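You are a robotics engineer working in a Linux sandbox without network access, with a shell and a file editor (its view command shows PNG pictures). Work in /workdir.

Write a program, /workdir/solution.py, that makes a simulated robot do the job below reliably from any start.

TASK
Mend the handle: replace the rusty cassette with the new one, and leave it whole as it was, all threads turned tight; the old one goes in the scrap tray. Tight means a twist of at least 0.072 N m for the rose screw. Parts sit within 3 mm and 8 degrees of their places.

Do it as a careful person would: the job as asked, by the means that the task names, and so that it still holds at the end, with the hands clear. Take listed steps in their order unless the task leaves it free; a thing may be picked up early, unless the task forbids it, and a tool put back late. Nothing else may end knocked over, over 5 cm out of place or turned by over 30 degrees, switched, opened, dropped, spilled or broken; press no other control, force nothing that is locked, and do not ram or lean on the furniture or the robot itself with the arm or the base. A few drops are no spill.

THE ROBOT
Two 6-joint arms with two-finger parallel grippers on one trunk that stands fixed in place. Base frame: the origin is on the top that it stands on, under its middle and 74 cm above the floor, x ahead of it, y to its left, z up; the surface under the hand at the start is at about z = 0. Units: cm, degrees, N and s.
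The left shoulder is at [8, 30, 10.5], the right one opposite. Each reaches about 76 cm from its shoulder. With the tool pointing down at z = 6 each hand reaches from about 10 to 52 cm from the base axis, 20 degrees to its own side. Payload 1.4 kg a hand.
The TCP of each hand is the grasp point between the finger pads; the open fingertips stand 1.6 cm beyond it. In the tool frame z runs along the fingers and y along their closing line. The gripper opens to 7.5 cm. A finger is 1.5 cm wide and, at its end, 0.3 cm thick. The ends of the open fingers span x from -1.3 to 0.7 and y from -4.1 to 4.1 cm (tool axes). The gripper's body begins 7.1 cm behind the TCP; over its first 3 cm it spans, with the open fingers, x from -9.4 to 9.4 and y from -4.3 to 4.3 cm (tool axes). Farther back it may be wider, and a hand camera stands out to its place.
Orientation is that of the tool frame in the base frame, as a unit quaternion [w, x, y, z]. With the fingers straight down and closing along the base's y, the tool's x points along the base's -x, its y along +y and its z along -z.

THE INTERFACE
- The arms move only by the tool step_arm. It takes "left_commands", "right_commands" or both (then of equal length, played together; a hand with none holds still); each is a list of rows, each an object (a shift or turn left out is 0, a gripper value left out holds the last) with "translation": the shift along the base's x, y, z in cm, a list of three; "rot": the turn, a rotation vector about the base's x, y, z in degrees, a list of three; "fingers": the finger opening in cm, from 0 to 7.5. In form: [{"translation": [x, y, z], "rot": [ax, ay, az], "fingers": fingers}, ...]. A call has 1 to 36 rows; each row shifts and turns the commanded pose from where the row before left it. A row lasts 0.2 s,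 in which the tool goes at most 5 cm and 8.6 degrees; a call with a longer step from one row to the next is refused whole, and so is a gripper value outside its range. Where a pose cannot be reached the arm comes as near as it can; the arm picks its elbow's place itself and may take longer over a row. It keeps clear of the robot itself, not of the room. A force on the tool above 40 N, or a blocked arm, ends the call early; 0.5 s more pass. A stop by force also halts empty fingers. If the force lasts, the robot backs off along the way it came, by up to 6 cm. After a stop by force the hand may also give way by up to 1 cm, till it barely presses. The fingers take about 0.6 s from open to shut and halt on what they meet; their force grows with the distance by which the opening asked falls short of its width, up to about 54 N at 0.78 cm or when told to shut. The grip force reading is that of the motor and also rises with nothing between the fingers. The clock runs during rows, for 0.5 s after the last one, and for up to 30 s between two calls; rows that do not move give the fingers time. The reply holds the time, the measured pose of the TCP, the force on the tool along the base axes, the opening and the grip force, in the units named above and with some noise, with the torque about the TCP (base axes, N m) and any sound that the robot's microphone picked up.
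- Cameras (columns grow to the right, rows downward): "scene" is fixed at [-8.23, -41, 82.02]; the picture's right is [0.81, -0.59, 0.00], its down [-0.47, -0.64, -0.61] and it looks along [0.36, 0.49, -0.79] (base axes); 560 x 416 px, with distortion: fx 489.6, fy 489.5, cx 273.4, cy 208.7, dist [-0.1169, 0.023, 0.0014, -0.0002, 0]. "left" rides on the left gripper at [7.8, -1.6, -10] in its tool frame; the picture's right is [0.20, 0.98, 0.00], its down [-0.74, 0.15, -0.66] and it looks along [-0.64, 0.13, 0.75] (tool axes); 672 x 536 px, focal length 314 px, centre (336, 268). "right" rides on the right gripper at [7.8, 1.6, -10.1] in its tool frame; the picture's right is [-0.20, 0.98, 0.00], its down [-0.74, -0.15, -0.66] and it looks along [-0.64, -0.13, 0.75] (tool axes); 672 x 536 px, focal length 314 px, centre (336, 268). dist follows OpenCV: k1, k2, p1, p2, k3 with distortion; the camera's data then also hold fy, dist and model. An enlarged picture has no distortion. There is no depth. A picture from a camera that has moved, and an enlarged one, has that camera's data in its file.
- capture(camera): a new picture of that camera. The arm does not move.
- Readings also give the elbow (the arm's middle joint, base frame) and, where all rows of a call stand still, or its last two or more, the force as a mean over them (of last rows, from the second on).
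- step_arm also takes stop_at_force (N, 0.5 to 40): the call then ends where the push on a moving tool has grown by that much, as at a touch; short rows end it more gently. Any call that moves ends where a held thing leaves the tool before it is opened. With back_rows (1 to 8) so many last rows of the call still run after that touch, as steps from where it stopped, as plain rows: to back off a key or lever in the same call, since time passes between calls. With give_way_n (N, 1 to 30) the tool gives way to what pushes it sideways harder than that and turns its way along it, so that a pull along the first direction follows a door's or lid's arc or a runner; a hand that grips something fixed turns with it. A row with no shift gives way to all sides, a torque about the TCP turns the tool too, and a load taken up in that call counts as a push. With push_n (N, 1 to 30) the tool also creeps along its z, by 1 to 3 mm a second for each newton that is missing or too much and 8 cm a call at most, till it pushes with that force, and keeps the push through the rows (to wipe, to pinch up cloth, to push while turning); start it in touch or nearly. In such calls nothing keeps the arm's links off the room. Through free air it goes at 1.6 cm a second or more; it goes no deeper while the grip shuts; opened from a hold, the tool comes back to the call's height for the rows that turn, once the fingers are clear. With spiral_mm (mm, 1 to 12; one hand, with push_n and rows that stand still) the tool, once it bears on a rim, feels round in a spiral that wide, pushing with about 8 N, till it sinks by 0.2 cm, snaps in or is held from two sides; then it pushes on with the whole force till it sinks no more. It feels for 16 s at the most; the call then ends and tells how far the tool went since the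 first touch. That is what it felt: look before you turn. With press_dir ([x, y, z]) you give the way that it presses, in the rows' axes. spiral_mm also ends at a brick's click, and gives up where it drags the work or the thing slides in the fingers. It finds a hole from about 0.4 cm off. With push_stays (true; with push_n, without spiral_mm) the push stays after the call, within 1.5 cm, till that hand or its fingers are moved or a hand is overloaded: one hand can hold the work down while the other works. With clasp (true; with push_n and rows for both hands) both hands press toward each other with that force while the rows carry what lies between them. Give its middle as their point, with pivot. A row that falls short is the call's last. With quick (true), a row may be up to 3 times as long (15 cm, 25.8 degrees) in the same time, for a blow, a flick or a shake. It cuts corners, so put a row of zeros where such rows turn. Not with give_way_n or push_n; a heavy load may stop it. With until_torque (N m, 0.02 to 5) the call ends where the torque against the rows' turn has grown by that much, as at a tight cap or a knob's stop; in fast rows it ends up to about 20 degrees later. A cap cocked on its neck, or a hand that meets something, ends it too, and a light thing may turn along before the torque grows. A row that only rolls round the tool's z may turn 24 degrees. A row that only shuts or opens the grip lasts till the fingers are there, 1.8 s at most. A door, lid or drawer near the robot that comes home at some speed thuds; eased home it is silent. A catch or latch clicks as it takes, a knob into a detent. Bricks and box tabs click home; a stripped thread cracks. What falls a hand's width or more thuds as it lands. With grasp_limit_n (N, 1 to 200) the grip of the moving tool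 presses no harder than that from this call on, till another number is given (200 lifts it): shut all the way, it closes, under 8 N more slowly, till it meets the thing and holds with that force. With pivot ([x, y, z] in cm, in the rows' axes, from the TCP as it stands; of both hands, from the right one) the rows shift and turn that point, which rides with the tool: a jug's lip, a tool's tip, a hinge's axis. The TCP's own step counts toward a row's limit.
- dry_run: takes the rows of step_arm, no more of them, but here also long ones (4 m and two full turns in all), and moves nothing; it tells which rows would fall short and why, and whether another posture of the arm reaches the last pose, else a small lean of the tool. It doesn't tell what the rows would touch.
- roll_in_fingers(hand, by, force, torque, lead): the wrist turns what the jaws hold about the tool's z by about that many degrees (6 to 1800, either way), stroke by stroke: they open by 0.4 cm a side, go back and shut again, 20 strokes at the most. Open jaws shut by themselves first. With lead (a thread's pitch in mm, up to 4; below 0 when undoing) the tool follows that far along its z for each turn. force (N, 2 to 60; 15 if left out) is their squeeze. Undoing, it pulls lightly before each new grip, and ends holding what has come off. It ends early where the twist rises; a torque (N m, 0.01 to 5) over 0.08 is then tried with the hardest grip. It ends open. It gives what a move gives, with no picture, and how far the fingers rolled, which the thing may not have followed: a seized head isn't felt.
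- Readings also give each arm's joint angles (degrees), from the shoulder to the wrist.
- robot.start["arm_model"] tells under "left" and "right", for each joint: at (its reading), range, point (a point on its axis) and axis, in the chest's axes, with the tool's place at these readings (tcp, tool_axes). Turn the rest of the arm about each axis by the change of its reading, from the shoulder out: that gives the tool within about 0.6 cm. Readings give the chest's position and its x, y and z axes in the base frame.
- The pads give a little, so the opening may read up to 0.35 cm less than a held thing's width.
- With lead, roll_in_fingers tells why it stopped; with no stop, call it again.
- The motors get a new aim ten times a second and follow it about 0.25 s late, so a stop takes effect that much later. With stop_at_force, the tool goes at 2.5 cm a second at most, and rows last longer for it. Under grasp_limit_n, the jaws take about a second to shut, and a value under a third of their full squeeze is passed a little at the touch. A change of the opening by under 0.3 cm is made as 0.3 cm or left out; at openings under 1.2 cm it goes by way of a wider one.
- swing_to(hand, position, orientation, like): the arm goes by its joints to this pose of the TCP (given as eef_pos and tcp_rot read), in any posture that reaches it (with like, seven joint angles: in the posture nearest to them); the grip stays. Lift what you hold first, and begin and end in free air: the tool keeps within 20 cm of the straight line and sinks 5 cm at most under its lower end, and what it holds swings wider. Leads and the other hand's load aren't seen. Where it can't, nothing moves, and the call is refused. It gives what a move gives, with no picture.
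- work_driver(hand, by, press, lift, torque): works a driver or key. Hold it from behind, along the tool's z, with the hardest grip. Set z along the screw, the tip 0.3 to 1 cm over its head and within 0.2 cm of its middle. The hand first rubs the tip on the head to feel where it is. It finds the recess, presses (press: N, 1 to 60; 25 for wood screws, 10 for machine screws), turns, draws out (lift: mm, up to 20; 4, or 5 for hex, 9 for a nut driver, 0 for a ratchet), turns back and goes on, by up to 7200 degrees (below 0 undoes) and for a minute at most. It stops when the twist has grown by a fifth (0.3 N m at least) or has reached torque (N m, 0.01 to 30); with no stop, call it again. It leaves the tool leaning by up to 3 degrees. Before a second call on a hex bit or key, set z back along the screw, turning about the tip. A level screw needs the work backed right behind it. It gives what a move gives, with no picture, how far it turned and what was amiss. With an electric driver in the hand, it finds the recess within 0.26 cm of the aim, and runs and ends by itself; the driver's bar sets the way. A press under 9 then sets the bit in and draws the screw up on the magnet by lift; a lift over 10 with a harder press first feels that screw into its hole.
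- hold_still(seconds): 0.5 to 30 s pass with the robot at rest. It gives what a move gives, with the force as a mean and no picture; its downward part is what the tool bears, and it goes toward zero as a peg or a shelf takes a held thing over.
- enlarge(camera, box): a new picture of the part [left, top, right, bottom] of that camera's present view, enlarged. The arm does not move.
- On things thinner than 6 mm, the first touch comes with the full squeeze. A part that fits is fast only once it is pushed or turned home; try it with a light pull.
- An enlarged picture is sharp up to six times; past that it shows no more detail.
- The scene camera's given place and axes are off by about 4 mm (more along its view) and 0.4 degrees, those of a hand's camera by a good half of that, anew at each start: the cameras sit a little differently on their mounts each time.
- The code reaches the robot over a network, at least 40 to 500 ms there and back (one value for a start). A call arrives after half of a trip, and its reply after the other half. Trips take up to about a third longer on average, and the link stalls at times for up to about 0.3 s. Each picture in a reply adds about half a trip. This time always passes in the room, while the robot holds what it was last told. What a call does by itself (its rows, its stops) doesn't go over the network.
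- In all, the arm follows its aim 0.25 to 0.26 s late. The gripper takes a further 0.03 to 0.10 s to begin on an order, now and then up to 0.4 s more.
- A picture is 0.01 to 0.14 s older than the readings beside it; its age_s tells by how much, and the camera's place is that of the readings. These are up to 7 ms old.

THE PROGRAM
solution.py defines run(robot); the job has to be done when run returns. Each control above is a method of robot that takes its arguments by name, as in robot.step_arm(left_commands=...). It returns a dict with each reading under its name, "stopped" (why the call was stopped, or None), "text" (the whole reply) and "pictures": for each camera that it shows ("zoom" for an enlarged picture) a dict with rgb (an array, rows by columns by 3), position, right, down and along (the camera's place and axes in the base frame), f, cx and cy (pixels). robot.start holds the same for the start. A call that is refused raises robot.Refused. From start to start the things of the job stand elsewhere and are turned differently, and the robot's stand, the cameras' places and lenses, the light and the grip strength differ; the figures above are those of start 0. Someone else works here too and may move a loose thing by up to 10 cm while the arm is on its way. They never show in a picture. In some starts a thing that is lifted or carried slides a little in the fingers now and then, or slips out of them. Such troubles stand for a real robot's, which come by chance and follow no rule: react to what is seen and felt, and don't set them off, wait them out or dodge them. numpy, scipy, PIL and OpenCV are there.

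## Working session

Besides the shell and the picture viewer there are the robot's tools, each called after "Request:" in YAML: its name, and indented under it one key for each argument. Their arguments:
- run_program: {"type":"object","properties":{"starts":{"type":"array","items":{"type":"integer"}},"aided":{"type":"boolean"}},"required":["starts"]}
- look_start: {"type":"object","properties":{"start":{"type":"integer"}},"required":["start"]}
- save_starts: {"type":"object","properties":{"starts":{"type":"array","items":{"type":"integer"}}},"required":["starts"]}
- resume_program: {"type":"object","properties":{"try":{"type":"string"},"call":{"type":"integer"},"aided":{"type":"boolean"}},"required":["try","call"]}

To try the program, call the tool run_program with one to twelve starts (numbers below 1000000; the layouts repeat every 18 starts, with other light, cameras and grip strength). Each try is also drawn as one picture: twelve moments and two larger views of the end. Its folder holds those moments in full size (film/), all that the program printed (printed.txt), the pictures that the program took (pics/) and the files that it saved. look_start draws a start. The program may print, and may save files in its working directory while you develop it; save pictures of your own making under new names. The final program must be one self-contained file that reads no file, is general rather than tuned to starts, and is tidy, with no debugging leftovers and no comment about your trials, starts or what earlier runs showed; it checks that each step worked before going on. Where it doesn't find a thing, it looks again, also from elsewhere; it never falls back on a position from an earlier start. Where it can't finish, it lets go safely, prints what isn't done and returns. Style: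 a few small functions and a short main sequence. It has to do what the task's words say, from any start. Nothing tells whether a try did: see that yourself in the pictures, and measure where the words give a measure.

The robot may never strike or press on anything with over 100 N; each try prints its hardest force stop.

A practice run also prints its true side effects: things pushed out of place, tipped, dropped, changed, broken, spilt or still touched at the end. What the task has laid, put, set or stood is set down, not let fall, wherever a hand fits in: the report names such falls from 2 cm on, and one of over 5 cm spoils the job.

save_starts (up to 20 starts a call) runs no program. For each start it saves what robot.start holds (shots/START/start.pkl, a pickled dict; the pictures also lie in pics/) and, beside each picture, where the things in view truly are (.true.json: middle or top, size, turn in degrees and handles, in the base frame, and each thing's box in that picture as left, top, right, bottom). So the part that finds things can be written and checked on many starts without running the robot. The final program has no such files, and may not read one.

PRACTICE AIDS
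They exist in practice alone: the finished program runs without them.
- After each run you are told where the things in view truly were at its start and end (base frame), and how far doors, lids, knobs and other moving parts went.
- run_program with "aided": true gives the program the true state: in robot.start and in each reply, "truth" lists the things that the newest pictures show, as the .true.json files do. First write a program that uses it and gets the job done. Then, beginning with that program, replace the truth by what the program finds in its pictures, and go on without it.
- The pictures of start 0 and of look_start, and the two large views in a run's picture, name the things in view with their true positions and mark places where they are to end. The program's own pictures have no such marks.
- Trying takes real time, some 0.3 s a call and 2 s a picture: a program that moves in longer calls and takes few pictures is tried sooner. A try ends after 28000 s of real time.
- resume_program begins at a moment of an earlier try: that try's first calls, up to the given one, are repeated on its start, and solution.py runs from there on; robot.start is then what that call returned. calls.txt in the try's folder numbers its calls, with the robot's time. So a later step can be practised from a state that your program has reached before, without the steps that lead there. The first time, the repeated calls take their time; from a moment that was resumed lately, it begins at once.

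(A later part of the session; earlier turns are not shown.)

```bash
cd /workdir; cat src/4_job.py
```

```text
# ---------------------------------------------------------------- the things

# Table, door, latch, tabs, screw stand and spindle.
FIXED = [(np.eye(4), *solid) for solid in [
    (0, 0, 0, 0, 200, 0), (-7, 7, -6, 15, 0, DOOR_TOP), (-1.5, 1.5, -7.6, -6, 0, 3), (-9.4, 9.4, 3, 6, 0, 1),
    (7.5, 14.5, -15.5, -12.5, .3, 1.9), (-.4, .4, -.4, .4, 0, SPINDLE_TOP)]]
FINGER = np.array([[x, thick * side, z] for z, thick, back, front in [
    (1.6, .35, -.6, .6), (.4, .6, -1.5, .7), (-1, 1.1, -2.8, 1), (-2.5, 1.8, -4, 1.5), (-4, 2.5, -5, 2)]
    for x in np.linspace(back, front, 5) for side in (0, 1)])
BODY = grid(np.linspace(-4.5, 9.4, 15), np.linspace(-4.3, 4.3, 9), [-7.1])
NARROW, WIDE = 1.45, 3      # openings round a screw: between strokes, and at first
ABOVE_SCREW = PLATE_TOP + 1.3   # the fingertips' height between two strokes
SLIPS = [pose([0, 0, out]) @ about(np.array([0, 0, 1.2]), [0, tip, 0])   # how a part may have moved in the fingers
         for out in (0, .7, 1.4) for tip in (0, -6, 6, -12, 12, -20, 20)]
HANGS = 2.1                 # how far the screws' tips hang under the plate's middle
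SLIDE = 1.1                 # the plate slides so far by itself, as screws that are pushed into their threads spring out
PLAY_OPEN = 1.4             # the fingers come round a part with so much to spare


def near(A, B, period, within=.3):
    """Whether two poses are the same, to so much on the spindle and twice that elsewhere."""
    return (norm((A - B)[:3, 3]) < within * (1 if on_spindle(B) else 3)
            and abs(wrap(yaw_of(A) - yaw_of(B), period)) < (8 if on_spindle(B) else 16))


def hand_points(opening):
    finger = FINGER + [0, opening / 2, 0]
    return np.r_[finger, finger * [1, -1, 1], BODY]


def clear(points, solids, margin=.25):
    return not any(((outside(apply(inv(T), points), *box) < radius + margin) & (points[:, 2] < top + .05)).any()
                   for T, *box, radius, top in solids)


def way_out(T):
    """How far a part at T has to go straight up to be free."""
    return SPINDLE_TOP + .4 - T[2, 3] if on_spindle(T) else 3


def grasp(part, yaw, lean):
    """The tool's pose in the part's frame."""
    return pose([0, 0, part.tip + .55 * np.sin(np.radians(lean))], down(yaw, lean)) @ pose([0, 0, -TIP])


def spots(places, z, yaws=range(0, 360, 30)):
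    return [flat(x, y, z, yaw) for x, y in places for yaw in yaws]


def corners():
    """Places on the door's corners where the plate's screws hang free on both sides."""
    inward = np.sign(DOOR.mean(0) - DOOR)
    return [flat(*(corner + .56 * way), heading(way) + turn) for corner, way in zip(DOOR, inward) for turn in (0, 180)]


def retried(work):
    """Lets work on a screw begin anew from above when it fails."""
    def tries(job, *args):
        for _ in range(3):
            try:
                return work(job, *args)
            except Failed as trouble:
                print(f"A screw: {trouble}.")
                job.hand.grip(max(job.hand.width, NARROW))
                job.hand.rise(11)
        raise Failed("a screw could not be turned")
    return tries


# ---------------------------------------------------------------- the work

class Job:
    def __init__(self, robot):
        self.robot = robot
        self.hands = [Hand(robot, side) for side in ("left", "right")]
        self.hand = self.hands[1]   # the one at work
        self.load = None        # the part that it was last to move
        self.held = None        # that part's pose in the tool's frame while it is held
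        *self.parts, self.tray = handle_parts()
        self.lever, self.cover, self.plate, self.rusty, self.new = self.parts
        for part in self.parts[:4]:
            part.T = part.mounted()[0]
        self.origin = None      # of the door's frame
        self.sighted = None     # the yaw at a screw for which the hand's errors are known
        self.tried = []         # poses of the tool that something was in the way of

    # ---- hands

    def use(self, hand):
        if hand is not self.hand:
            self.hand.stand_aside()
        self.hand = hand

    def use_nearest(self, point):
        if self.held is None:
            self.use(min(self.hands, key=lambda hand: norm(point - hand.base[:2]) - 8 * (hand is self.hand)))

    def withdraw(self):
        """Sets down what is still held, lets go and takes the hand away."""
        if self.held is not None:
            with suppress(Failed):
                self.park(self.load)
        hand = self.hand
        if self.held is not None:
            hand.move(raised(hand.tool, -hand.tool[2, 3]), speed=.4, stop_at_force=8)
        hand.grip(min(7.5, hand.width + .7))
        with suppress(Failed):
            hand.rise(TRAVEL)
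            hand.stand_aside()

    def look_at(self, point, turn=0, short=2):
        """Takes the hand to where its camera looks down on the point."""
        hand = self.hand
        towards = np.r_[min(point[0], 12), point[1]] - hand.base[:2]
        spot = hand.base[:2] + unit(towards) * np.clip(norm(towards) - short, 15, 44)
        hand.travel(pose([*spot, 15], down(heading(towards) + turn, 8)))

    # ---- finding things

    def survey(self):
        """Finds the door, and lets each hand learn its errors by it."""
        scene = View(self.robot.start["pictures"]["scene"])
        self.origin = match_door(scene, grid(np.arange(15, 45, .7), np.arange(-35, 25, .7), [0], [0]))[:3, 3]
        print("door", self.origin, true_things("rose cover"))  #DEV
        for hand in self.hands:
            hand.origin = self.origin
        for hand in self.hands:
            self.use(hand)
            hand.grip(7.5)
            seen, tips = 0, [side for side in (1, -1) if not hand.sight_tip(side)]
            for turn, short in ((0, 4), (45, 2), (-45, 2), (20, 8), (-20, 0), (0, 10)):
                self.look_at([0, 4.5], turn, short)
                seen += hand.sight_door(first=not seen)
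                tips = [side for side in tips if not hand.sight_tip(side)]
                if seen >= 3 and not tips:
                    break
            print("   tips left", tips, hand.error[MOUNT])  #DEV
            if not seen:
                raise Failed(f"the {hand.side} hand does not see the door")

    def close_look(self, part, guesses, reach=1, turn=10):
        """The part's pose near one of the guesses by an enlarged picture, or None."""
        view = self.hand.zoom(apply(guesses[0], np.concatenate(part.bodies)), reach + .3)
        found = part.measure(view, guesses, reach, turn)
        report(self, part, view, guesses[0], found)  #DEV
        return found if found is not None and found[2, 3] > min(T[2, 3] for T in guesses) - .8 else None

    def spot(self, part):
        """Looks for the part from where the hand is. Tells whether it was found."""
        view, known = self.hand.look(), part.T is not None
        report(self, part, view, None, None)  #DEV
        guesses = part.likely(view, resting(part, self.origin, yaw_of(part.T) if known else 0))
        if known:
            guesses = [T for T in (part.T, *part.mounted()[:1]) if view.shows(view.project(T[:3, 3]))] + guesses
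        for T in guesses:
            T = self.close_look(part, [T], 1.2, 44 if part is self.plate else 90)
            if T is not None and not any(norm((other.T - T)[:3, 3]) < .5 for other in self.others(part)):
                part.T = T
                return True
        return False

    def find(self, part):
        """Looks for the part where it was or seems to be, then all over the table."""
        scene = View(self.robot.capture(camera="scene")["pictures"]["scene"])
        scene.T = pose(-self.origin) @ scene.T
        hints = [T[:2, 3] for T in (part.T, *part.likely(scene, resting(part, self.origin))[:1]) if T is not None]
        table = grid([16, 28, 40], np.arange(-40, 40, 14)) - self.origin[:2]
        for point in hints + sorted(table, key=lambda point: norm(point - (hints + [0])[0])):
            self.use_nearest(point)
            self.look_at(point)
            self.hand.sight_door()
            if self.spot(part):
                return
        raise Failed(f"the {part.name} cannot be found")

    def locate(self, part):
        T = self.close_look(part, [part.T])
        if T is None:
            raise Failed("it is not where it was")
        part.T = T

    def see_held(self, part):
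        """Notes how the part truly sits in the fingers."""
        T = self.close_look(part, [self.hand.tool @ slip @ self.held for slip in SLIPS])
        if T is not None:
            self.held = inv(self.hand.tool) @ T

    # ---- planning

    def others(self, part):
        return [other for other in self.parts if other is not part and other.T is not None]

    def solids(self, part):
        """What stands in the way of a hand that moves the part."""
        pole = (pose(-self.origin), 0, 0, 0, 0, 5.5, 99)
        walls = [] if self.tray.T is None else [(self.tray.T, *box, .1, self.tray.height) for box in (
            (-6, 6, 5, 5), (-6, 6, -5, -5), (6, 6, -5, 5), (-6, -6, -5, 5))]
        return FIXED + [pole] + walls + [other.solid() for other in self.others(part)]

    def parking(self, part):
        """The free places on the door at which the part can be left."""
        if part is self.lever:
            places = spots([(-5.6, -7.6), (5.6, -7.6)], .8, [0])
        elif part is self.plate:
            places = corners()
        else:
            places = spots([(4, 7), (-4, 7), (0, 11.8)], DOOR_TOP, range(0, 360, 30))
        body = part.band(-9, 0, .4)
        for room in (5, 2, 0):  # for the hand that takes the new cassette
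            solids = [(other.T, *other.box, other.radius + room * (other is self.new), 99)
                      for other in self.others(part) if not on_spindle(other.T)]
            if free := [place for place in places if clear(apply(place, body), solids, .5)]:
                return free
        raise Failed("there is no room for it")

    def cost(self, hand, tool):
        """The effort of a pose of the tool, which is more where it was tried in vain."""
        return hand.effort(tool) + 6 * sum(norm((tool - tried)[:3, 3]) < 1 and norm(tool[:, 0] - tried[:, 0]) < .4
                                           for tried in self.tried)

    def usable(self, hand, part, T, G, spare=1):
        """Whether the hand, with the grasp G, can take the part up from T or leave it there."""
        tool = T @ G
        farther = pose(spare * np.r_[unit(tool[:2, 3] - hand.base[:2]), 0]) @ tool
        lift = TRAVEL - tool[2, 3] if part is self.plate else way_out(T)
        return (clear(apply(tool, hand_points(2 * part.radius + PLAY_OPEN)), self.solids(part), .3 * spare)
                and hand.reaches(tool) and hand.reaches(raised(farther, lift)))

    def plans(self, part, T, places):
        """The hands and grasps that can take a part from T to one of the places, the easiest first."""
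        for lean in (0, 7, 14, 21):
            ways = [(hand, grasp(part, yaw, lean)) for hand in self.hands for yaw in part.yaws]
            for hand, G in sorted(ways, key=lambda way: self.cost(way[0], T @ way[1]) + min(
                    way[0].effort(place @ way[1]) for place in places)):
                if self.usable(hand, part, T, G) and any(self.usable(hand, part, place, G) for place in places):
                    yield hand, G

    def stops(self, part, places):
        """The places, and then spots on the door from which a new grip takes the part to one of them."""
        yield places
        for spot in self.parking(part):
            if next(self.plans(part, spot, places), None):
                yield [spot]

    def choose_grasp(self, part, places):
        for goals in self.stops(part, places):
            for way in self.plans(part, part.T, goals):
                return way
        raise Failed("no hand can take it where it has to go")

    def choose_place(self, part, places):
        G = inv(self.held)
        for goals in chain(self.stops(part, places), [self.parking(part)]):
            for place in sorted(goals, key=lambda place: self.cost(self.hand, place @ G)):
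                if self.usable(self.hand, part, place, G, spare=0):
                    return place
        raise Failed("the hand cannot put it down anywhere")

    # ---- moving parts

    def bring(self, part, places):
        """Takes the part to one of the places(), through whatever happens to it on the way."""
        self.load, self.tried, laid = part, [], False
        for _ in range(10):
            try:
                if self.held is None:
                    if (laid or part in (self.rusty, self.new)) and any(near(part.T, T, part.period) for T in places()):
                        return
                    self.pick(part, places())
                if self.held is not None:
                    laid = False
                    self.put(part, self.choose_place(part, places()))
                    laid = True
            except Failed as trouble:
                print(f"The {part.name}: {trouble}.")
                self.recover(part)
                if isinstance(trouble, Stuck) and part is self.plate:
                    for y in SCREWS:
                        self.undo(y, 2)
        raise Failed(f"the {part.name} could not be moved")

    def park(self, part):
        self.bring(part, lambda: self.parking(part))

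    def mount(self, part):
        self.bring(part, part.mounted)

    def scrap(self, part):
        self.bring(part, lambda: [self.tray.T @ spot for spot in spots([(0, 0)], .4)])

    def holds(self, part):
        return self.held is not None and abs(self.hand.width - 2 * part.radius) < .5

    def recover(self, part):
        """Comes straight up, and looks for the part unless it is still in the fingers."""
        hand = self.hand
        hand.step([{}] * 4)
        if not self.holds(part):
            self.held = None
            hand.grip(min(7.5, 2 * part.radius + PLAY_OPEN))
        hand.rise(11)
        if self.held is None:
            self.find(part)

    def pick(self, part, places):
        """Takes the part up, unless it turns out to lie otherwise than was planned for."""
        hand, G = self.choose_grasp(part, places)
        print("PLAN", part.name, hand.side, "yaw", round(yaw_of(part.T @ G)), "lean", round(180 - tilt_of(G)), TRUTH.get("t"), "call", TRUTH.get("n"))  #DEV
        self.use(hand)
        hand.travel(raised(part.T @ G, way_out(part.T)), fingers=min(7.5, 2 * part.radius + PLAY_OPEN))
        hand.sight_door()
        expected = part.T
        self.locate(part)
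        if not near(part.T, expected, part.period, .4):
            return
        goal = part.T @ G
        hand.settle(raised(goal, min(way_out(part.T), part.height + .3)), .12)
        self.lower(goal, .3)
        hand.settle(goal)
        hand.grip(0)
        print("   gripped", hand.width, hand.force, (inv(goal) @ hand.tool)[:3, 3])  #DEV
        self.held = inv(G)
        if not self.holds(part):
            raise Failed("it is not between the fingers")
        if part is self.plate:
            hand.move(raised(goal, 1), speed=.25, stop_at_force=15)
        for force in (40, 40) if part.snaps else (15, 25):
            if hand.move(raised(goal, way_out(part.T)), speed=.8, stop_at_force=force) or not self.holds(part):
                break
        else:
            hand.move(goal, speed=.4, stop_at_force=8)
            self.held = None
            raise Stuck("it does not come off")
        print("   lifted", hand.width, hand.force, (inv(raised(goal, way_out(part.T))) @ hand.tool)[:3, 3])  #DEV
        if not self.holds(part):
            raise Failed("it has slipped out of the fingers")

    def lower(self, goal, slack, beyond=0):
        """Goes down to the goal. A stop on the way may be the joints' friction, so it tries again."""
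        for force in (8, 8, 12):
            self.hand.move(raised(goal, -beyond), speed=.4, stop_at_force=force)
            print("   lowered", self.hand.force, (self.hand.tool - goal)[:3, 3], rotvec(self.hand.tool[:3, :3] @ goal[:3, :3].T))  #DEV
            if (self.hand.tool - goal)[2, 3] < slack:
                return
        self.tried.append(goal)
        raise Failed("something is in the way down")

    def put(self, part, place):
        hand = self.hand
        print("   to", place[:3, 3], round(yaw_of(place)), "yaw", round(yaw_of(place @ inv(self.held))), TRUTH.get("t"), "call", TRUTH.get("n"))  #DEV
        hand.travel(raised(place, way_out(place) + .5) @ inv(self.held))
        hand.sight_door()
        if part is self.rusty and place[2, 3] < DOOR_TOP:
            self.check_tray()
        self.see_held(part)
        goal = place @ inv(self.held)
        if not self.holds(part) or not self.usable(hand, part, place, inv(self.held), spare=-.5):
            raise Failed("it has slid in the fingers")
        hand.settle(raised(goal, way_out(place) - .1 if on_spindle(place) else 2), .05)
        if part is self.plate and on_spindle(place):
            self.aim_screws(place)
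        elif part.snaps and on_spindle(place):
            self.snap_home(goal)
        else:
            self.lower(goal, .25 if on_spindle(place) else .8, beyond=.2)
            hand.move(raised(goal, max(0, (hand.tool - goal)[2, 3])))
        part.T, self.held = place, None
        hand.grip(min(7.5, 2 * part.radius + PLAY_OPEN))
        hand.move(raised(goal, way_out(place)))
        self.locate(part)
        if part is self.plate and on_spindle(place) and not all(self.stands(LOOSE_TOP)):
            raise Failed("a screw has missed its thread")

    def aim_screws(self, place):
        """Lowers the plate till its screws hang just over their threads, swung into line by a slight tilt."""
        hand = self.hand
        first, second = self.heads(hand.tool @ self.held, TIGHT_TOP - self.plate.seat)
        print("   own", first[:2], second[:2])  #DEV
        if norm(first - second) < .5:
            yaw = np.clip(np.degrees((first - second)[0] / np.ptp(SCREWS)), -4, 4)
            x, y, _ = np.clip(np.degrees(place[:3, :3] @ (first + second) / 2 / HANGS), -3, 3)
            place = about(place[:3, 3] + [0, 0, .4], [-y, x, 0]) @ place @ flat(0, 0, 0, yaw)
        for height in (2.2, SLIDE):
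            goal = raised(place, height) @ inv(self.held)
            self.lower(goal, .25)
            hand.turn_to(goal)
        screws(hand, "drop", True)  #DEV

    def heads(self, plate, top):
        """How far each screw's head seems to be from its place in the plate, with its top at that height."""
        places = [plate @ pose([0, y, top]) for y in SCREWS]
        view = self.hand.zoom([place[:3, 3] for place in places], 1.5)
        dump("heads", self.hand, view, top=top, plate=plate)  #DEV
        return [screw_head(view, place) for place in places]

    def check_tray(self):
        """Makes sure that the tray is still under the hand."""
        expected = self.tray.T
        found = self.close_look(self.tray, [expected])
        if found is not None:
            self.tray.T = found
        elif not self.spot(self.tray):
            self.find(self.tray)
        if not near(self.tray.T, expected, 180):
            raise Failed("the tray has moved")

    def snap_home(self, goal):
        """Presses harder and harder till the part is heard to snap."""
        hand = self.hand
        hand.heard = ""
        self.lower(goal, .8, beyond=.2)
        for depth in np.arange(1, 3, .3):
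            pressed = hand.move(raised(goal, -depth), speed=.2)
            print("   pressed", hand.force, (hand.tool - goal)[:3, 3], hand.width)  #DEV
            if "snap" in hand.heard or not pressed:
                break
        hand.move(raised(hand.tool, .1))
        if "snap" not in hand.heard:
            raise Failed("it does not snap home")

    # ---- screws

    def choose_stroke(self, y):
        """Takes the hand that can turn farthest at the screw. Gives the yaws of its stroke to the left."""
        def stroke(hand):
            runs = groupby(range(-88, 89, 8), lambda yaw: hand.reaches(at_screw(y * 1.4, yaw, ABOVE_SCREW)))
            return max((list(run) for reached, run in runs if reached), key=len, default=[])

        self.use(max(self.hands, key=lambda hand: len(stroke(hand)) + 2 * (hand is self.hand)))
        yaws = stroke(self.hand)
        if len(yaws) < 4:
            raise Failed("no hand reaches the screws")
        return steps(yaws[0], yaws[-1])

    def feel_plate(self, y, yaw):
        """Lowers the fingers round the screw. Gives the height at which they touch the plate."""
        hand, self.sighted = self.hand, None
        hand.travel(at_screw(y, yaw, SPINDLE_TOP + 1.5), fingers=WIDE)
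        hand.sight_door()
        way = [hand.within_reach(at_screw(y, yaw, z)) for z in (SPINDLE_TOP + .3, 7.6)]
        hand.follow(way, speed=.5, stop_at_force=10)
        hand.settle(way[-1], .05)
        hand.move(at_screw(y, yaw, PLATE_TOP + .4), speed=.3, stop_at_force=8)
        hand.move(at_screw(y, yaw, PLATE_TOP - .5), speed=.1, stop_at_force=4)
        print("   touch", hand.force, hand.tool[:3, 3])  #DEV
        if abs(hand.tool[2, 3] - TIP - PLATE_TOP) > .3:
            raise Failed("the fingers do not come down round the screw")
        return hand.tool[2, 3] - TIP

    def stroke(self, y, yaws, z, pace=25, **options):
        """Grips the screw with the tips at height z and turns it through the yaws. Tells whether it held it."""
        hand = self.hand
        self.roll_back(y, yaws[0])
        if self.sighted != yaws[0]:
            hand.sight_door()
            hand.settle(at_screw(y, yaws[0], ABOVE_SCREW))
        rows = hand.rows([at_screw(y, yaws[0], z)], .8) + [{}, {"fingers": 0}]
        turn = [at_screw(y, yaw, z) for yaw in yaws[1:]]
        if pace > 8:
            hand.step(rows + hand.rows(turn, turn=pace) + [{}], quick=True)
        elif hand.step(rows + [{}]):
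            hand.step(hand.rows(turn, turn=pace) + [{}], **options)
        print("    ", (hand.tool - at_screw(y, 0, z))[:3, 3], round(z, 2), hand.force, hand.twist, hand.width, TRUTH["t"])  #DEV
        self.sighted = yaws[0] if .55 < hand.width < 1 else None
        return self.sighted is not None

    def roll_back(self, y, yaw):
        """Lets go and turns to the yaw, above the screw and away from the spindle."""
        hand = self.hand
        yaws, goal = steps(wrap(yaw_of(hand.tool) - 90 * np.sign(y)), yaw), at_screw(y, yaw, ABOVE_SCREW)
        rows = [{"fingers": max(hand.width, NARROW)}] + hand.rows([at_screw(y * 1.05, yaws[0], ABOVE_SCREW)]) + [{}]
        rows += hand.rows([at_screw(y * 1.4, yaw, ABOVE_SCREW) for yaw in yaws[1:]], turn=25)
        hand.step(rows + hand.rows([goal]) + [{"fingers": NARROW}], quick=True)
        print("  | back", (hand.tool - goal)[:3, 3], hand.force, end="")  #DEV
        if norm((hand.tool - goal)[:3, 3]) > .2 or abs((inv(goal) @ hand.tool)[1, 3]) > .12:
            hand.settle(goal, .1)

    def spin(self, y, yaws, level, out, turns):
        """Turns a screw that stands out by so many turns. After a missed grip it starts from square on."""
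        way, misses = np.sign(yaws[-1] - yaws[0]), 0
        while turns > 0:
            stroke = yaws[np.argmax(abs(yaws) < 52):] if out < .3 or misses else yaws
            if self.stroke(y, stroke, level + np.clip(PITCH * out, 0, .3)):
                turns, out, misses = turns - np.ptp(stroke) / 360, out + way * np.ptp(stroke) / 360, 0
            elif (misses := misses + 1) > 2:
                raise Failed("the fingers have lost the screw")

    def leave_screw(self, y, yaws):
        self.roll_back(y, square_on(yaws))
        way = [self.hand.within_reach(at_screw(y * 1.4, square_on(yaws), z)) for z in (7, 10)]
        self.hand.follow(way, stop_at_force=15)

    def stands(self, top):
        """For each screw, whether it is seen upright in its hole with its top at that height."""
        self.use_nearest(np.zeros(2))
        self.hand.travel(pose([-2, 0, 13], down(0)))
        self.hand.sight_door()
        offsets = self.heads(np.eye(4), top)
        print("HEADS", top, offsets); screws(self.hand, "truly", True)  #DEV
        return [norm(offset) < .12 for offset in offsets]

    @retried
    def undo(self, y, turns=THREAD + 1.4):
        yaws = self.choose_stroke(y)
        print("SCREW", y, self.hand.side, yaws[0], yaws[-1], TRUTH.get("t"), "call", TRUTH.get("n"))  #DEV
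        self.spin(y, yaws, self.feel_plate(y, square_on(yaws)), 0, turns)
        self.leave_screw(y, yaws)

    @retried
    def tighten(self, y):
        """Runs the screw down, and turns on till the fingers slip."""
        yaws = self.choose_stroke(y)[::-1]
        print("SCREW", y, self.hand.side, yaws[0], yaws[-1], TRUTH.get("t"), "call", TRUTH.get("n"))  #DEV
        level = self.feel_plate(y, square_on(yaws))
        self.spin(y, yaws, level, THREAD - .3, THREAD - 1)
        firm, stops = yaws[np.argmax(abs(yaws) < 52):], 0
        for _ in range(int(4 * 360 / np.ptp(firm))):
            held = self.stroke(y, firm, level + .05, pace=8, until_torque=1.6 * TIGHT)
            stops = stops + 1 if held and self.hand.stopped else 0
            if stops == 2:
                break
        else:
            raise Failed("the screw does not get tight")
        self.stroke(y, firm[:4], level + .05, pace=5)
        self.leave_screw(y, yaws)
        if not self.stands(TIGHT_TOP)[SCREWS.index(y)]:
            raise Failed("the screw's head is not down on the plate")


def square_on(yaws):
    return np.clip(0, yaws.min() + 12, yaws.max() - 12)


def steps(a, b):
    return np.linspace(a, b, int(abs(b - a) / 24) + 2)


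def at_screw(y, yaw, z):
    """The tool with its tips at height z round a screw. At yaw 0 the fingers' slim side faces the spindle."""
    return pose([0, y, z + TIP], down(90 * np.sign(y) + yaw))


def run(robot):
    robot = Spy(robot)  #DEV
    job = Job(robot)
    STATE["job"] = job  #DEV
    plan = [
        ("find the door", job.survey),
        ("find the new cassette", job.find, job.new),
        ("find the scrap tray", job.find, job.tray),
        ("pull off the lever", job.park, job.lever),
        ("pull off the cover", job.park, job.cover),
        ("undo the first screw", job.undo, SCREWS[0]),
        ("undo the second screw", job.undo, SCREWS[1]),
        ("lift off the plate", job.park, job.plate),
        ("scrap the rusty cassette", job.scrap, job.rusty),
        ("fit the new cassette", job.mount, job.new),
        ("fit the plate", job.mount, job.plate),
        ("tighten the first screw", job.tighten, SCREWS[0]),
        ("tighten the second screw", job.tighten, SCREWS[1]),
        ("press on the cover", job.mount, job.cover),
        ("press on the lever", job.mount, job.lever)]
    for done, (_, step, *things) in enumerate(plan):
        try:
            step(*things)
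        except (Failed, robot.Refused) as trouble:
            print(f"Not done, as {trouble}: " + ", ".join(name for name, *_ in plan[done:]) + ".")
            break
    job.withdraw()
```

```bash
cd /workdir; cat src/3_hand.py; cat src/1_geo.py
```

```text
# ---------------------------------------------------------------- the arms

JOINTS = [0, 1, 3, 4, 5, 6]
SPARE = [2, 2, 2, 2, 2, 6]  # kept from the joints' ends
# How far the readings may be off: joints, camera mount, base, sag and wrist, which last, and the
# play of the tool's pose, which changes with the posture.
DOUBT = np.r_[1, .7, 1.2, 3, 3, 4, [.17] * 3, [.2] * 3, 1.5, 1.5, .7, .5, [.3] * 3, [.06] * 3, [.2] * 3]
MOUNT, PLAY = slice(6, 12), slice(19, 25)
TRAVEL = 13.6               # at this height of the TCP, hand and load clear everything


class Hand:
    """One arm, which learns from its camera how far its readings are from the truth."""

    def __init__(self, robot, side):
        self.robot, self.side = robot, side
        model, chest = robot.start["arm_model"][side], np.array(robot.start["chest position"])
        self.axis, self.point, self.zero, self.range = (
            np.array(model[key])[JOINTS] for key in ("axis", "point", "at", "range"))
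        self.point = self.point + chest
        axes = Rotation.from_matrix(np.transpose(model["tool_axes"])).as_matrix()
        self.rest = pose(model["tcp"] + chest, axes)
        self.origin = np.zeros(3)
        self.error, self.cov, self.learnt_at = np.zeros(len(DOUBT)), np.diag(DOUBT ** 2), np.zeros(6)
        self.heard = ""
        self.take(robot.start)
        self.aim = self.read
        self.wide = self.view(robot.start["pictures"][side])

    def take(self, reply):
        w, x, y, z = reply[self.side + "_tcp_rot"]
        self.read = pose(reply[self.side + "_eef_pos"], Rotation.from_quat([x, y, z, w]).as_matrix())
        self.q = np.array(reply[self.side + "_joint angles"])[JOINTS]
        self.width = reply[self.side + "_grip_width"]
        self.force = np.array(reply.get(self.side + "_mean force", reply[self.side + "_force"]))
        self.twist = reply[self.side + "_moment"][2]
        self.heard += str(reply.get("heard", ""))
        self.stopped = reply.get("stopped")
        self.reply = reply  #DEV

    def chain(self, q):
        """The tool's pose at these joint angles, and each joint's axis and place."""
        T, axes, points = np.eye(4), [], []
        for axis, point, turn in zip(self.axis, self.point, q - self.zero):
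            axes.append(T[:3, :3] @ axis)
            points.append(apply(T, point))
            T = T @ about(point, axis * turn)
        return T @ self.rest, np.array(axes), np.array(points)

    def joints(self, read):
        """The joint angles for a pose, or None."""
        q, azimuth = self.zero.copy(), heading(read[:3, 3] - self.point[0])
        q[0], q[5] = azimuth * self.axis[0, 2], wrap(yaw_of(read) - azimuth) * self.axis[5, 2]
        for _ in range(12):
            T, axes, points = self.chain(q)
            miss = np.r_[read[:3, 3] - T[:3, 3], rotvec(read[:3, :3] @ T[:3, :3].T)]
            if abs(miss).max() < .01:
                return q
            J = np.r_[np.radians(np.cross(axes, T[:3, 3] - points)).T, axes.T]
            step = np.linalg.solve(J.T @ J + 1e-6 * np.eye(6), J.T @ miss)
            q = q + step * min(1, 25 / abs(step).max())
        return None

    def fading(self, q):
        keep = np.ones(len(DOUBT))
        keep[PLAY] = np.exp(-norm((q - self.learnt_at) * [1, 1, 1, 1, 1, .2]) / 15)
        return keep

    def true(self, read, q, error=None):
        """Where the tool truly is when it reads so."""
        e = self.error * self.fading(q) if error is None else error
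        _, axes, points = self.chain(q)
        turns = e[:6].copy()
        turns[1] += e[15] * (norm(points[3, :2] - points[0, :2]) / 35 - 1)
        T = pose(e[12:15] - self.origin)
        for axis, point, turn in zip(axes, points, turns):
            T = T @ about(point, axis * turn)
        T = T @ pose(e[16:19] @ [axes[4], np.cross(axes[5], axes[4]), axes[5]]) @ read
        return pose(T[:3, 3] + e[19:22], rot(e[22:25]) @ T[:3, :3])

    @property
    def tool(self):
        return self.true(self.read, self.q)

    @property
    def base(self):
        return self.point[0] - self.origin

    def order(self, goal):
        """The reading at which the tool truly is at the goal, and its joint angles or None."""
        read, q = pose(self.origin) @ goal, self.q
        for _ in range(2):
            read = read @ inv(self.true(read, q)) @ goal
            q = self.joints(read)
            if q is None:
                return read, None
        return read @ inv(self.true(read, q)) @ goal, q

    def reaches(self, goal):
        q = self.order(goal)[1]
        return q is not None and q[2] > 20 and np.all(np.minimum(q - self.range[:, 0], self.range[:, 1] - q) > SPARE)

    def effort(self, goal):
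        """Grows with the reach and with the wrist's roll."""
        out = goal[:2, 3] - self.base[:2]
        return norm(out) / 2 + abs(wrap(yaw_of(goal) - heading(out))) / 15

    def within_reach(self, goal):
        """The goal, leant outward as far as the arm needs that."""
        x, y = unit(goal[:2, 3] - self.base[:2])
        for lean in range(0, 46, 3):
            leant = about(goal[:3, 3], [lean * y, -lean * x, 0]) @ goal
            if self.reaches(leant):
                return leant
        raise Failed(f"the {self.side} hand cannot reach {goal[:3, 3].round(1)}")

    def hover(self, T, height):
        return self.within_reach(raised(T, height - T[2, 3]))

    # ---- moving

    def step(self, rows, **options):
        """Plays rows while the other hand holds its pose. Tells whether they ran to the end."""
        for i in range(0, len(rows), 36):
            commands = {side + "_commands": [{}] * len(rows[i:i + 36]) for side in ("left", "right")}
            commands[self.side + "_commands"] = rows[i:i + 36]
            reply = self.robot.step_arm(**commands, **options)
            self.take(reply)
            if self.stopped or "out of reach" in reply["text"]:
                print("   stop:", (reply["stopped"] or reply["text"].split("out of reach")[1].split("\n")[0])[:200 - 120 * bool(self.stopped)], self.tool[:3, 3])  #DEV
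                self.aim = self.read
                return False
        return True

    def rows(self, goals, speed=2.5, turn=8.4):
        """The rows that lead straight from goal to goal."""
        rows = []
        for goal in goals:
            read = self.order(goal)[0]
            rows += rows_between(self.aim, read, speed, turn)
            self.aim = read
        return rows

    def follow(self, goals, speed=2.5, **options):
        return self.step(self.rows(goals, speed) + [{}], **options)

    def travel(self, goal, fingers=None):
        """Up, across and down to the goal, leaning outward wherever the arm needs that."""
        goals = [self.within_reach(goal)]
        if norm((goal - self.tool)[:2, 3]) > 1.5 or abs(wrap(yaw_of(goal) - yaw_of(self.tool))) > 20:
            height = max(TRAVEL, goal[2, 3])
            a, b = (self.order(self.hover(T, height))[1] for T in (self.tool, goal))
            way = np.linspace(a, b, int(abs(b - a).max() / 24) + 2)
            goals = [self.hover(self.true(self.chain(q)[0], q), height) for q in way] + goals
        rows = self.rows(goals, 3)
        if fingers is not None:
            rows[len(rows) // 2]["fingers"] = fingers
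        if not self.step(rows + [{}]):
            raise Failed(f"the {self.side} hand was stopped on its way")

    def move(self, goal, **options):
        return self.follow([goal], **options)

    def settle(self, goal, within=.07):
        """In free air: takes out what the soft joints have left of the way to the goal."""
        read = self.order(goal)[0]
        rows = rows_between(self.aim, read)
        self.aim = read
        if norm(rows[0]["translation"]) > .03 or norm(rows[0]["rot"]) > .2:
            self.step(rows + [{}])
        for gain in (.9, .7, .6):
            shift, turn = read[:3, 3] - self.read[:3, 3], rotvec(read[:3, :3] @ self.read[:3, :3].T)
            if norm(shift) < within and norm(turn) < .7:
                break
            self.step(rows_between(pose(), nudge(gain * np.r_[shift, turn])) + [{}])

    def rise(self, height):
        self.move(self.hover(self.tool, max(height, self.tool[2, 3])), speed=.8)

    def stand_aside(self):
        """Folds the arm to its own side, where it is out of the other's way."""
        self.travel(flat(*self.base[:2], 0, 40 * np.sign(self.point[0, 1])) @ pose([24, 0, 15], down(0)), fingers=7.5)

    def grip(self, opening):
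        self.step([{"fingers": opening}, {}, {}])

    # ---- seeing

    def view(self, picture):
        view = View(picture)
        view.mount = inv(self.read) @ view.T
        view.T = self.camera(view)
        return view

    def camera(self, view):
        return self.tool @ view.mount @ nudge(self.error[MOUNT])

    def look(self):
        self.wide = self.view(self.robot.capture(camera=self.side)["pictures"][self.side])
        return self.wide

    def zoom(self, points, margin):
        """An enlarged picture of the points and so many cm round them."""
        wide, points = self.wide, np.reshape(points, (-1, 3))
        wide.T = self.camera(wide)
        pixels = np.clip(wide.project(points), 0, wide.size)
        span = np.ptp(pixels, axis=0) + 2 * margin * wide.scale(points.mean(0))
        half = wide.size / 2 * np.clip(max(span / wide.size), 1 / 6, .9)
        middle = np.clip((pixels.min(0) + pixels.max(0)) / 2, half, wide.size - half)
        box = [int(round(edge)) for edge in np.r_[middle - half, middle + half]]
        return self.view(self.robot.enlarge(camera=self.side, box=box)["pictures"]["zoom"])

    def learn(self, view, misfit):
        """Kalman update of the arm's errors by misfit(tool, camera), unless that is implausible."""
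        keep = self.fading(self.q)
        root = np.linalg.cholesky(self.cov * np.outer(keep, keep) + np.diag(DOUBT ** 2 * (1 - keep ** 2) + 1e-10))

        def residuals(z):
            error = self.error * keep + root @ z
            tool = self.true(self.read, self.q, error)
            return np.r_[misfit(tool, tool @ view.mount @ nudge(error[MOUNT])), z]

        fit = least_squares(residuals, np.zeros(len(DOUBT)), method="lm", ftol=1e-3)
        self.cost = fit.cost  #DEV
        if fit.cost > 14:
            return False
        self.error, self.learnt_at = self.error * keep + root @ fit.x, self.q
        self.cov = root @ inv(fit.jac.T @ fit.jac) @ root.T
        view.T = self.camera(view)
        return True

    def sight_door(self, first=False):
        """Corrects the arm's errors by the door's edges. Tells whether enough of them were seen."""
        view = self.look()
        before = self.tool  #DEV
        if first:
            view.T = inv(match_door(view, grid(*[np.arange(-5, 5, .5)] * 2, [0], [-8, -4, 0, 4, 8]))) @ view.T
        edges = door_edges(view, 24 if first else 10)
        for kept in [edges] + [edges[:i] + edges[i + 1:] for i in range(len(edges))]:
            if len(kept) >= (3 if first else 2) and self.learn(view, lambda _, camera: edge_misfit(camera, kept)):
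                print("   door", self.side, len(kept), "of", len(edges), round(self.cost, 1), self.tool[:3, 3] - before[:3, 3], rotvec(self.tool[:3, :3] @ before[:3, :3].T))  #DEV
                return True
        print("   door NOT SEEN", self.side, len(edges)); dump("nodoor", self, view)  #DEV
        return False

    def turn_to(self, goal):
        """Under a sideways load, which the readings do not show: turns the tool as the goal, by the door's edges."""
        view, tool = self.look(), self.tool
        edges = door_edges(view, 10)

        def residuals(x):
            camera = pose(x[:3]) @ about(tool[:3, 3], x[3:]) @ view.T
            return np.r_[edge_misfit(camera, edges) if edges else [], x / [.1, .1, .1, .4, .4, .4]]

        fit = least_squares(residuals, np.zeros(6), loss="soft_l1")
        turn = rotvec(goal[:3, :3] @ tool[:3, :3].T) - fit.x[3:]
        print("   turn", len(edges), round(fit.cost, 1), "read", (tool - goal)[:3, 3], "bend", fit.x, "turn", turn, self.force); dump("turn", self, view, goal=goal); self.turn = turn  #DEV
        self.step(rows_between(pose(), nudge(np.r_[0, 0, 0, turn])))

    def sight_tip(self, side):
        """Corrects the camera's place on the hand by one fingertip."""
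        corner = np.array([.57, side * (self.width / 2 + .15), TIP])
        view = self.zoom(apply(self.tool, corner), 0)
        pixel = fingertip(view)
        dump("tip", self, view)  #DEV
        return pixel is not None and self.learn(
            view, lambda tool, camera: (view.project(apply(tool, corner), camera) - pixel) / 2.5)


def rows_between(a, b, longest=4.5, widest=8.4):
    shift, turn = b[:3, 3] - a[:3, 3], rotvec(b[:3, :3] @ a[:3, :3].T)
    count = int(max(norm(shift) / longest, norm(turn) / widest)) + 1
    return [{"translation": (shift / count).tolist(), "rot": (turn / count).tolist()} for _ in range(count)]


"""Replace the rusty spring cassette of a door handle.

Lever and cover are pulled off, the screws are undone with the fingertips and travel in the rose
plate, the cassettes are swapped, and all is put back. Units are cm, degrees and N. Poses are 4x4
matrices in the door's frame: the base's axes, with the origin on the table under the spindle.
"""
from contextlib import suppress
from dataclasses import dataclass
from itertools import chain, groupby, islice

import cv2
import numpy as np
from numpy.linalg import inv, norm
from scipy import ndimage
from scipy.optimize import least_squares
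from scipy.spatial.transform import Rotation

DOOR_TOP, PLATE_TOP, SPINDLE_TOP = 3.5, 5.3, 8.5
DOOR = np.array([[-7, -6, DOOR_TOP], [7, -6, DOOR_TOP], [7, 15, DOOR_TOP], [-7, 15, DOOR_TOP]])
SCREWS = (1.8, -1.8)        # their places along y
PITCH, THREAD = .08, 6.6    # a screw's rise a turn, and its turns from tight to loose
TIGHT_TOP, LOOSE_TOP = 5.7, 6.2   # the height of a screw's top
TIP = 1.6                   # from the TCP to the fingertips
TIGHT = 0.072               # N m


class Failed(Exception):
    """A step did not work."""


class Stuck(Failed):
    """A part does not come off."""


# ---------------------------------------------------------------- geometry

def rot(vector):
    return cv2.Rodrigues(np.radians(np.asarray(vector, float)))[0]


def rotvec(R):
    return np.degrees(cv2.Rodrigues(R)[0].ravel())


def pose(p=(0, 0, 0), R=np.eye(3)):
    T = np.eye(4)
    T[:3, :3], T[:3, 3] = R, p
    return T


def flat(x, y, z, yaw=0):
    return pose([x, y, z], rot([0, 0, yaw]))


def nudge(x):
    return pose(x[:3], rot(x[3:6]))


def about(point, vector):
    R = rot(vector)
    return pose(point - R @ point, R)


def raised(T, dz):
    return pose([0, 0, dz]) @ T


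def down(yaw, lean=0):
    """Fingers down, the camera looking toward yaw, and the fingers leaning that way."""
    return rot([0, 0, yaw]) @ rot([0, -lean, 0]) @ np.diag([-1.0, 1, -1])


def apply(T, points):
    return np.asarray(points, float) @ T[:3, :3].T + T[:3, 3]


def unit(v):
    return v / np.maximum(norm(v, axis=-1, keepdims=True), 1e-9)


def wrap(angle, period=360):
    return (angle + period / 2) % period - period / 2


def heading(v):
    return np.degrees(np.arctan2(v[1], v[0]))


def yaw_of(T):
    return heading(T[:, 1]) - 90


def tilt_of(T):
    return np.degrees(np.arccos(np.clip(T[2, 2], -1, 1)))


def grid(*axes):
    return np.stack(np.meshgrid(*axes, indexing="ij"), -1).reshape(-1, len(axes))


def outside(points, x0, x1, y0, y1):
    """How far the points lie outside a rectangle, seen from above."""
    x, y = points[..., 0], points[..., 1]
    return np.hypot(x - np.clip(x, x0, x1), y - np.clip(y, y0, y1))
```

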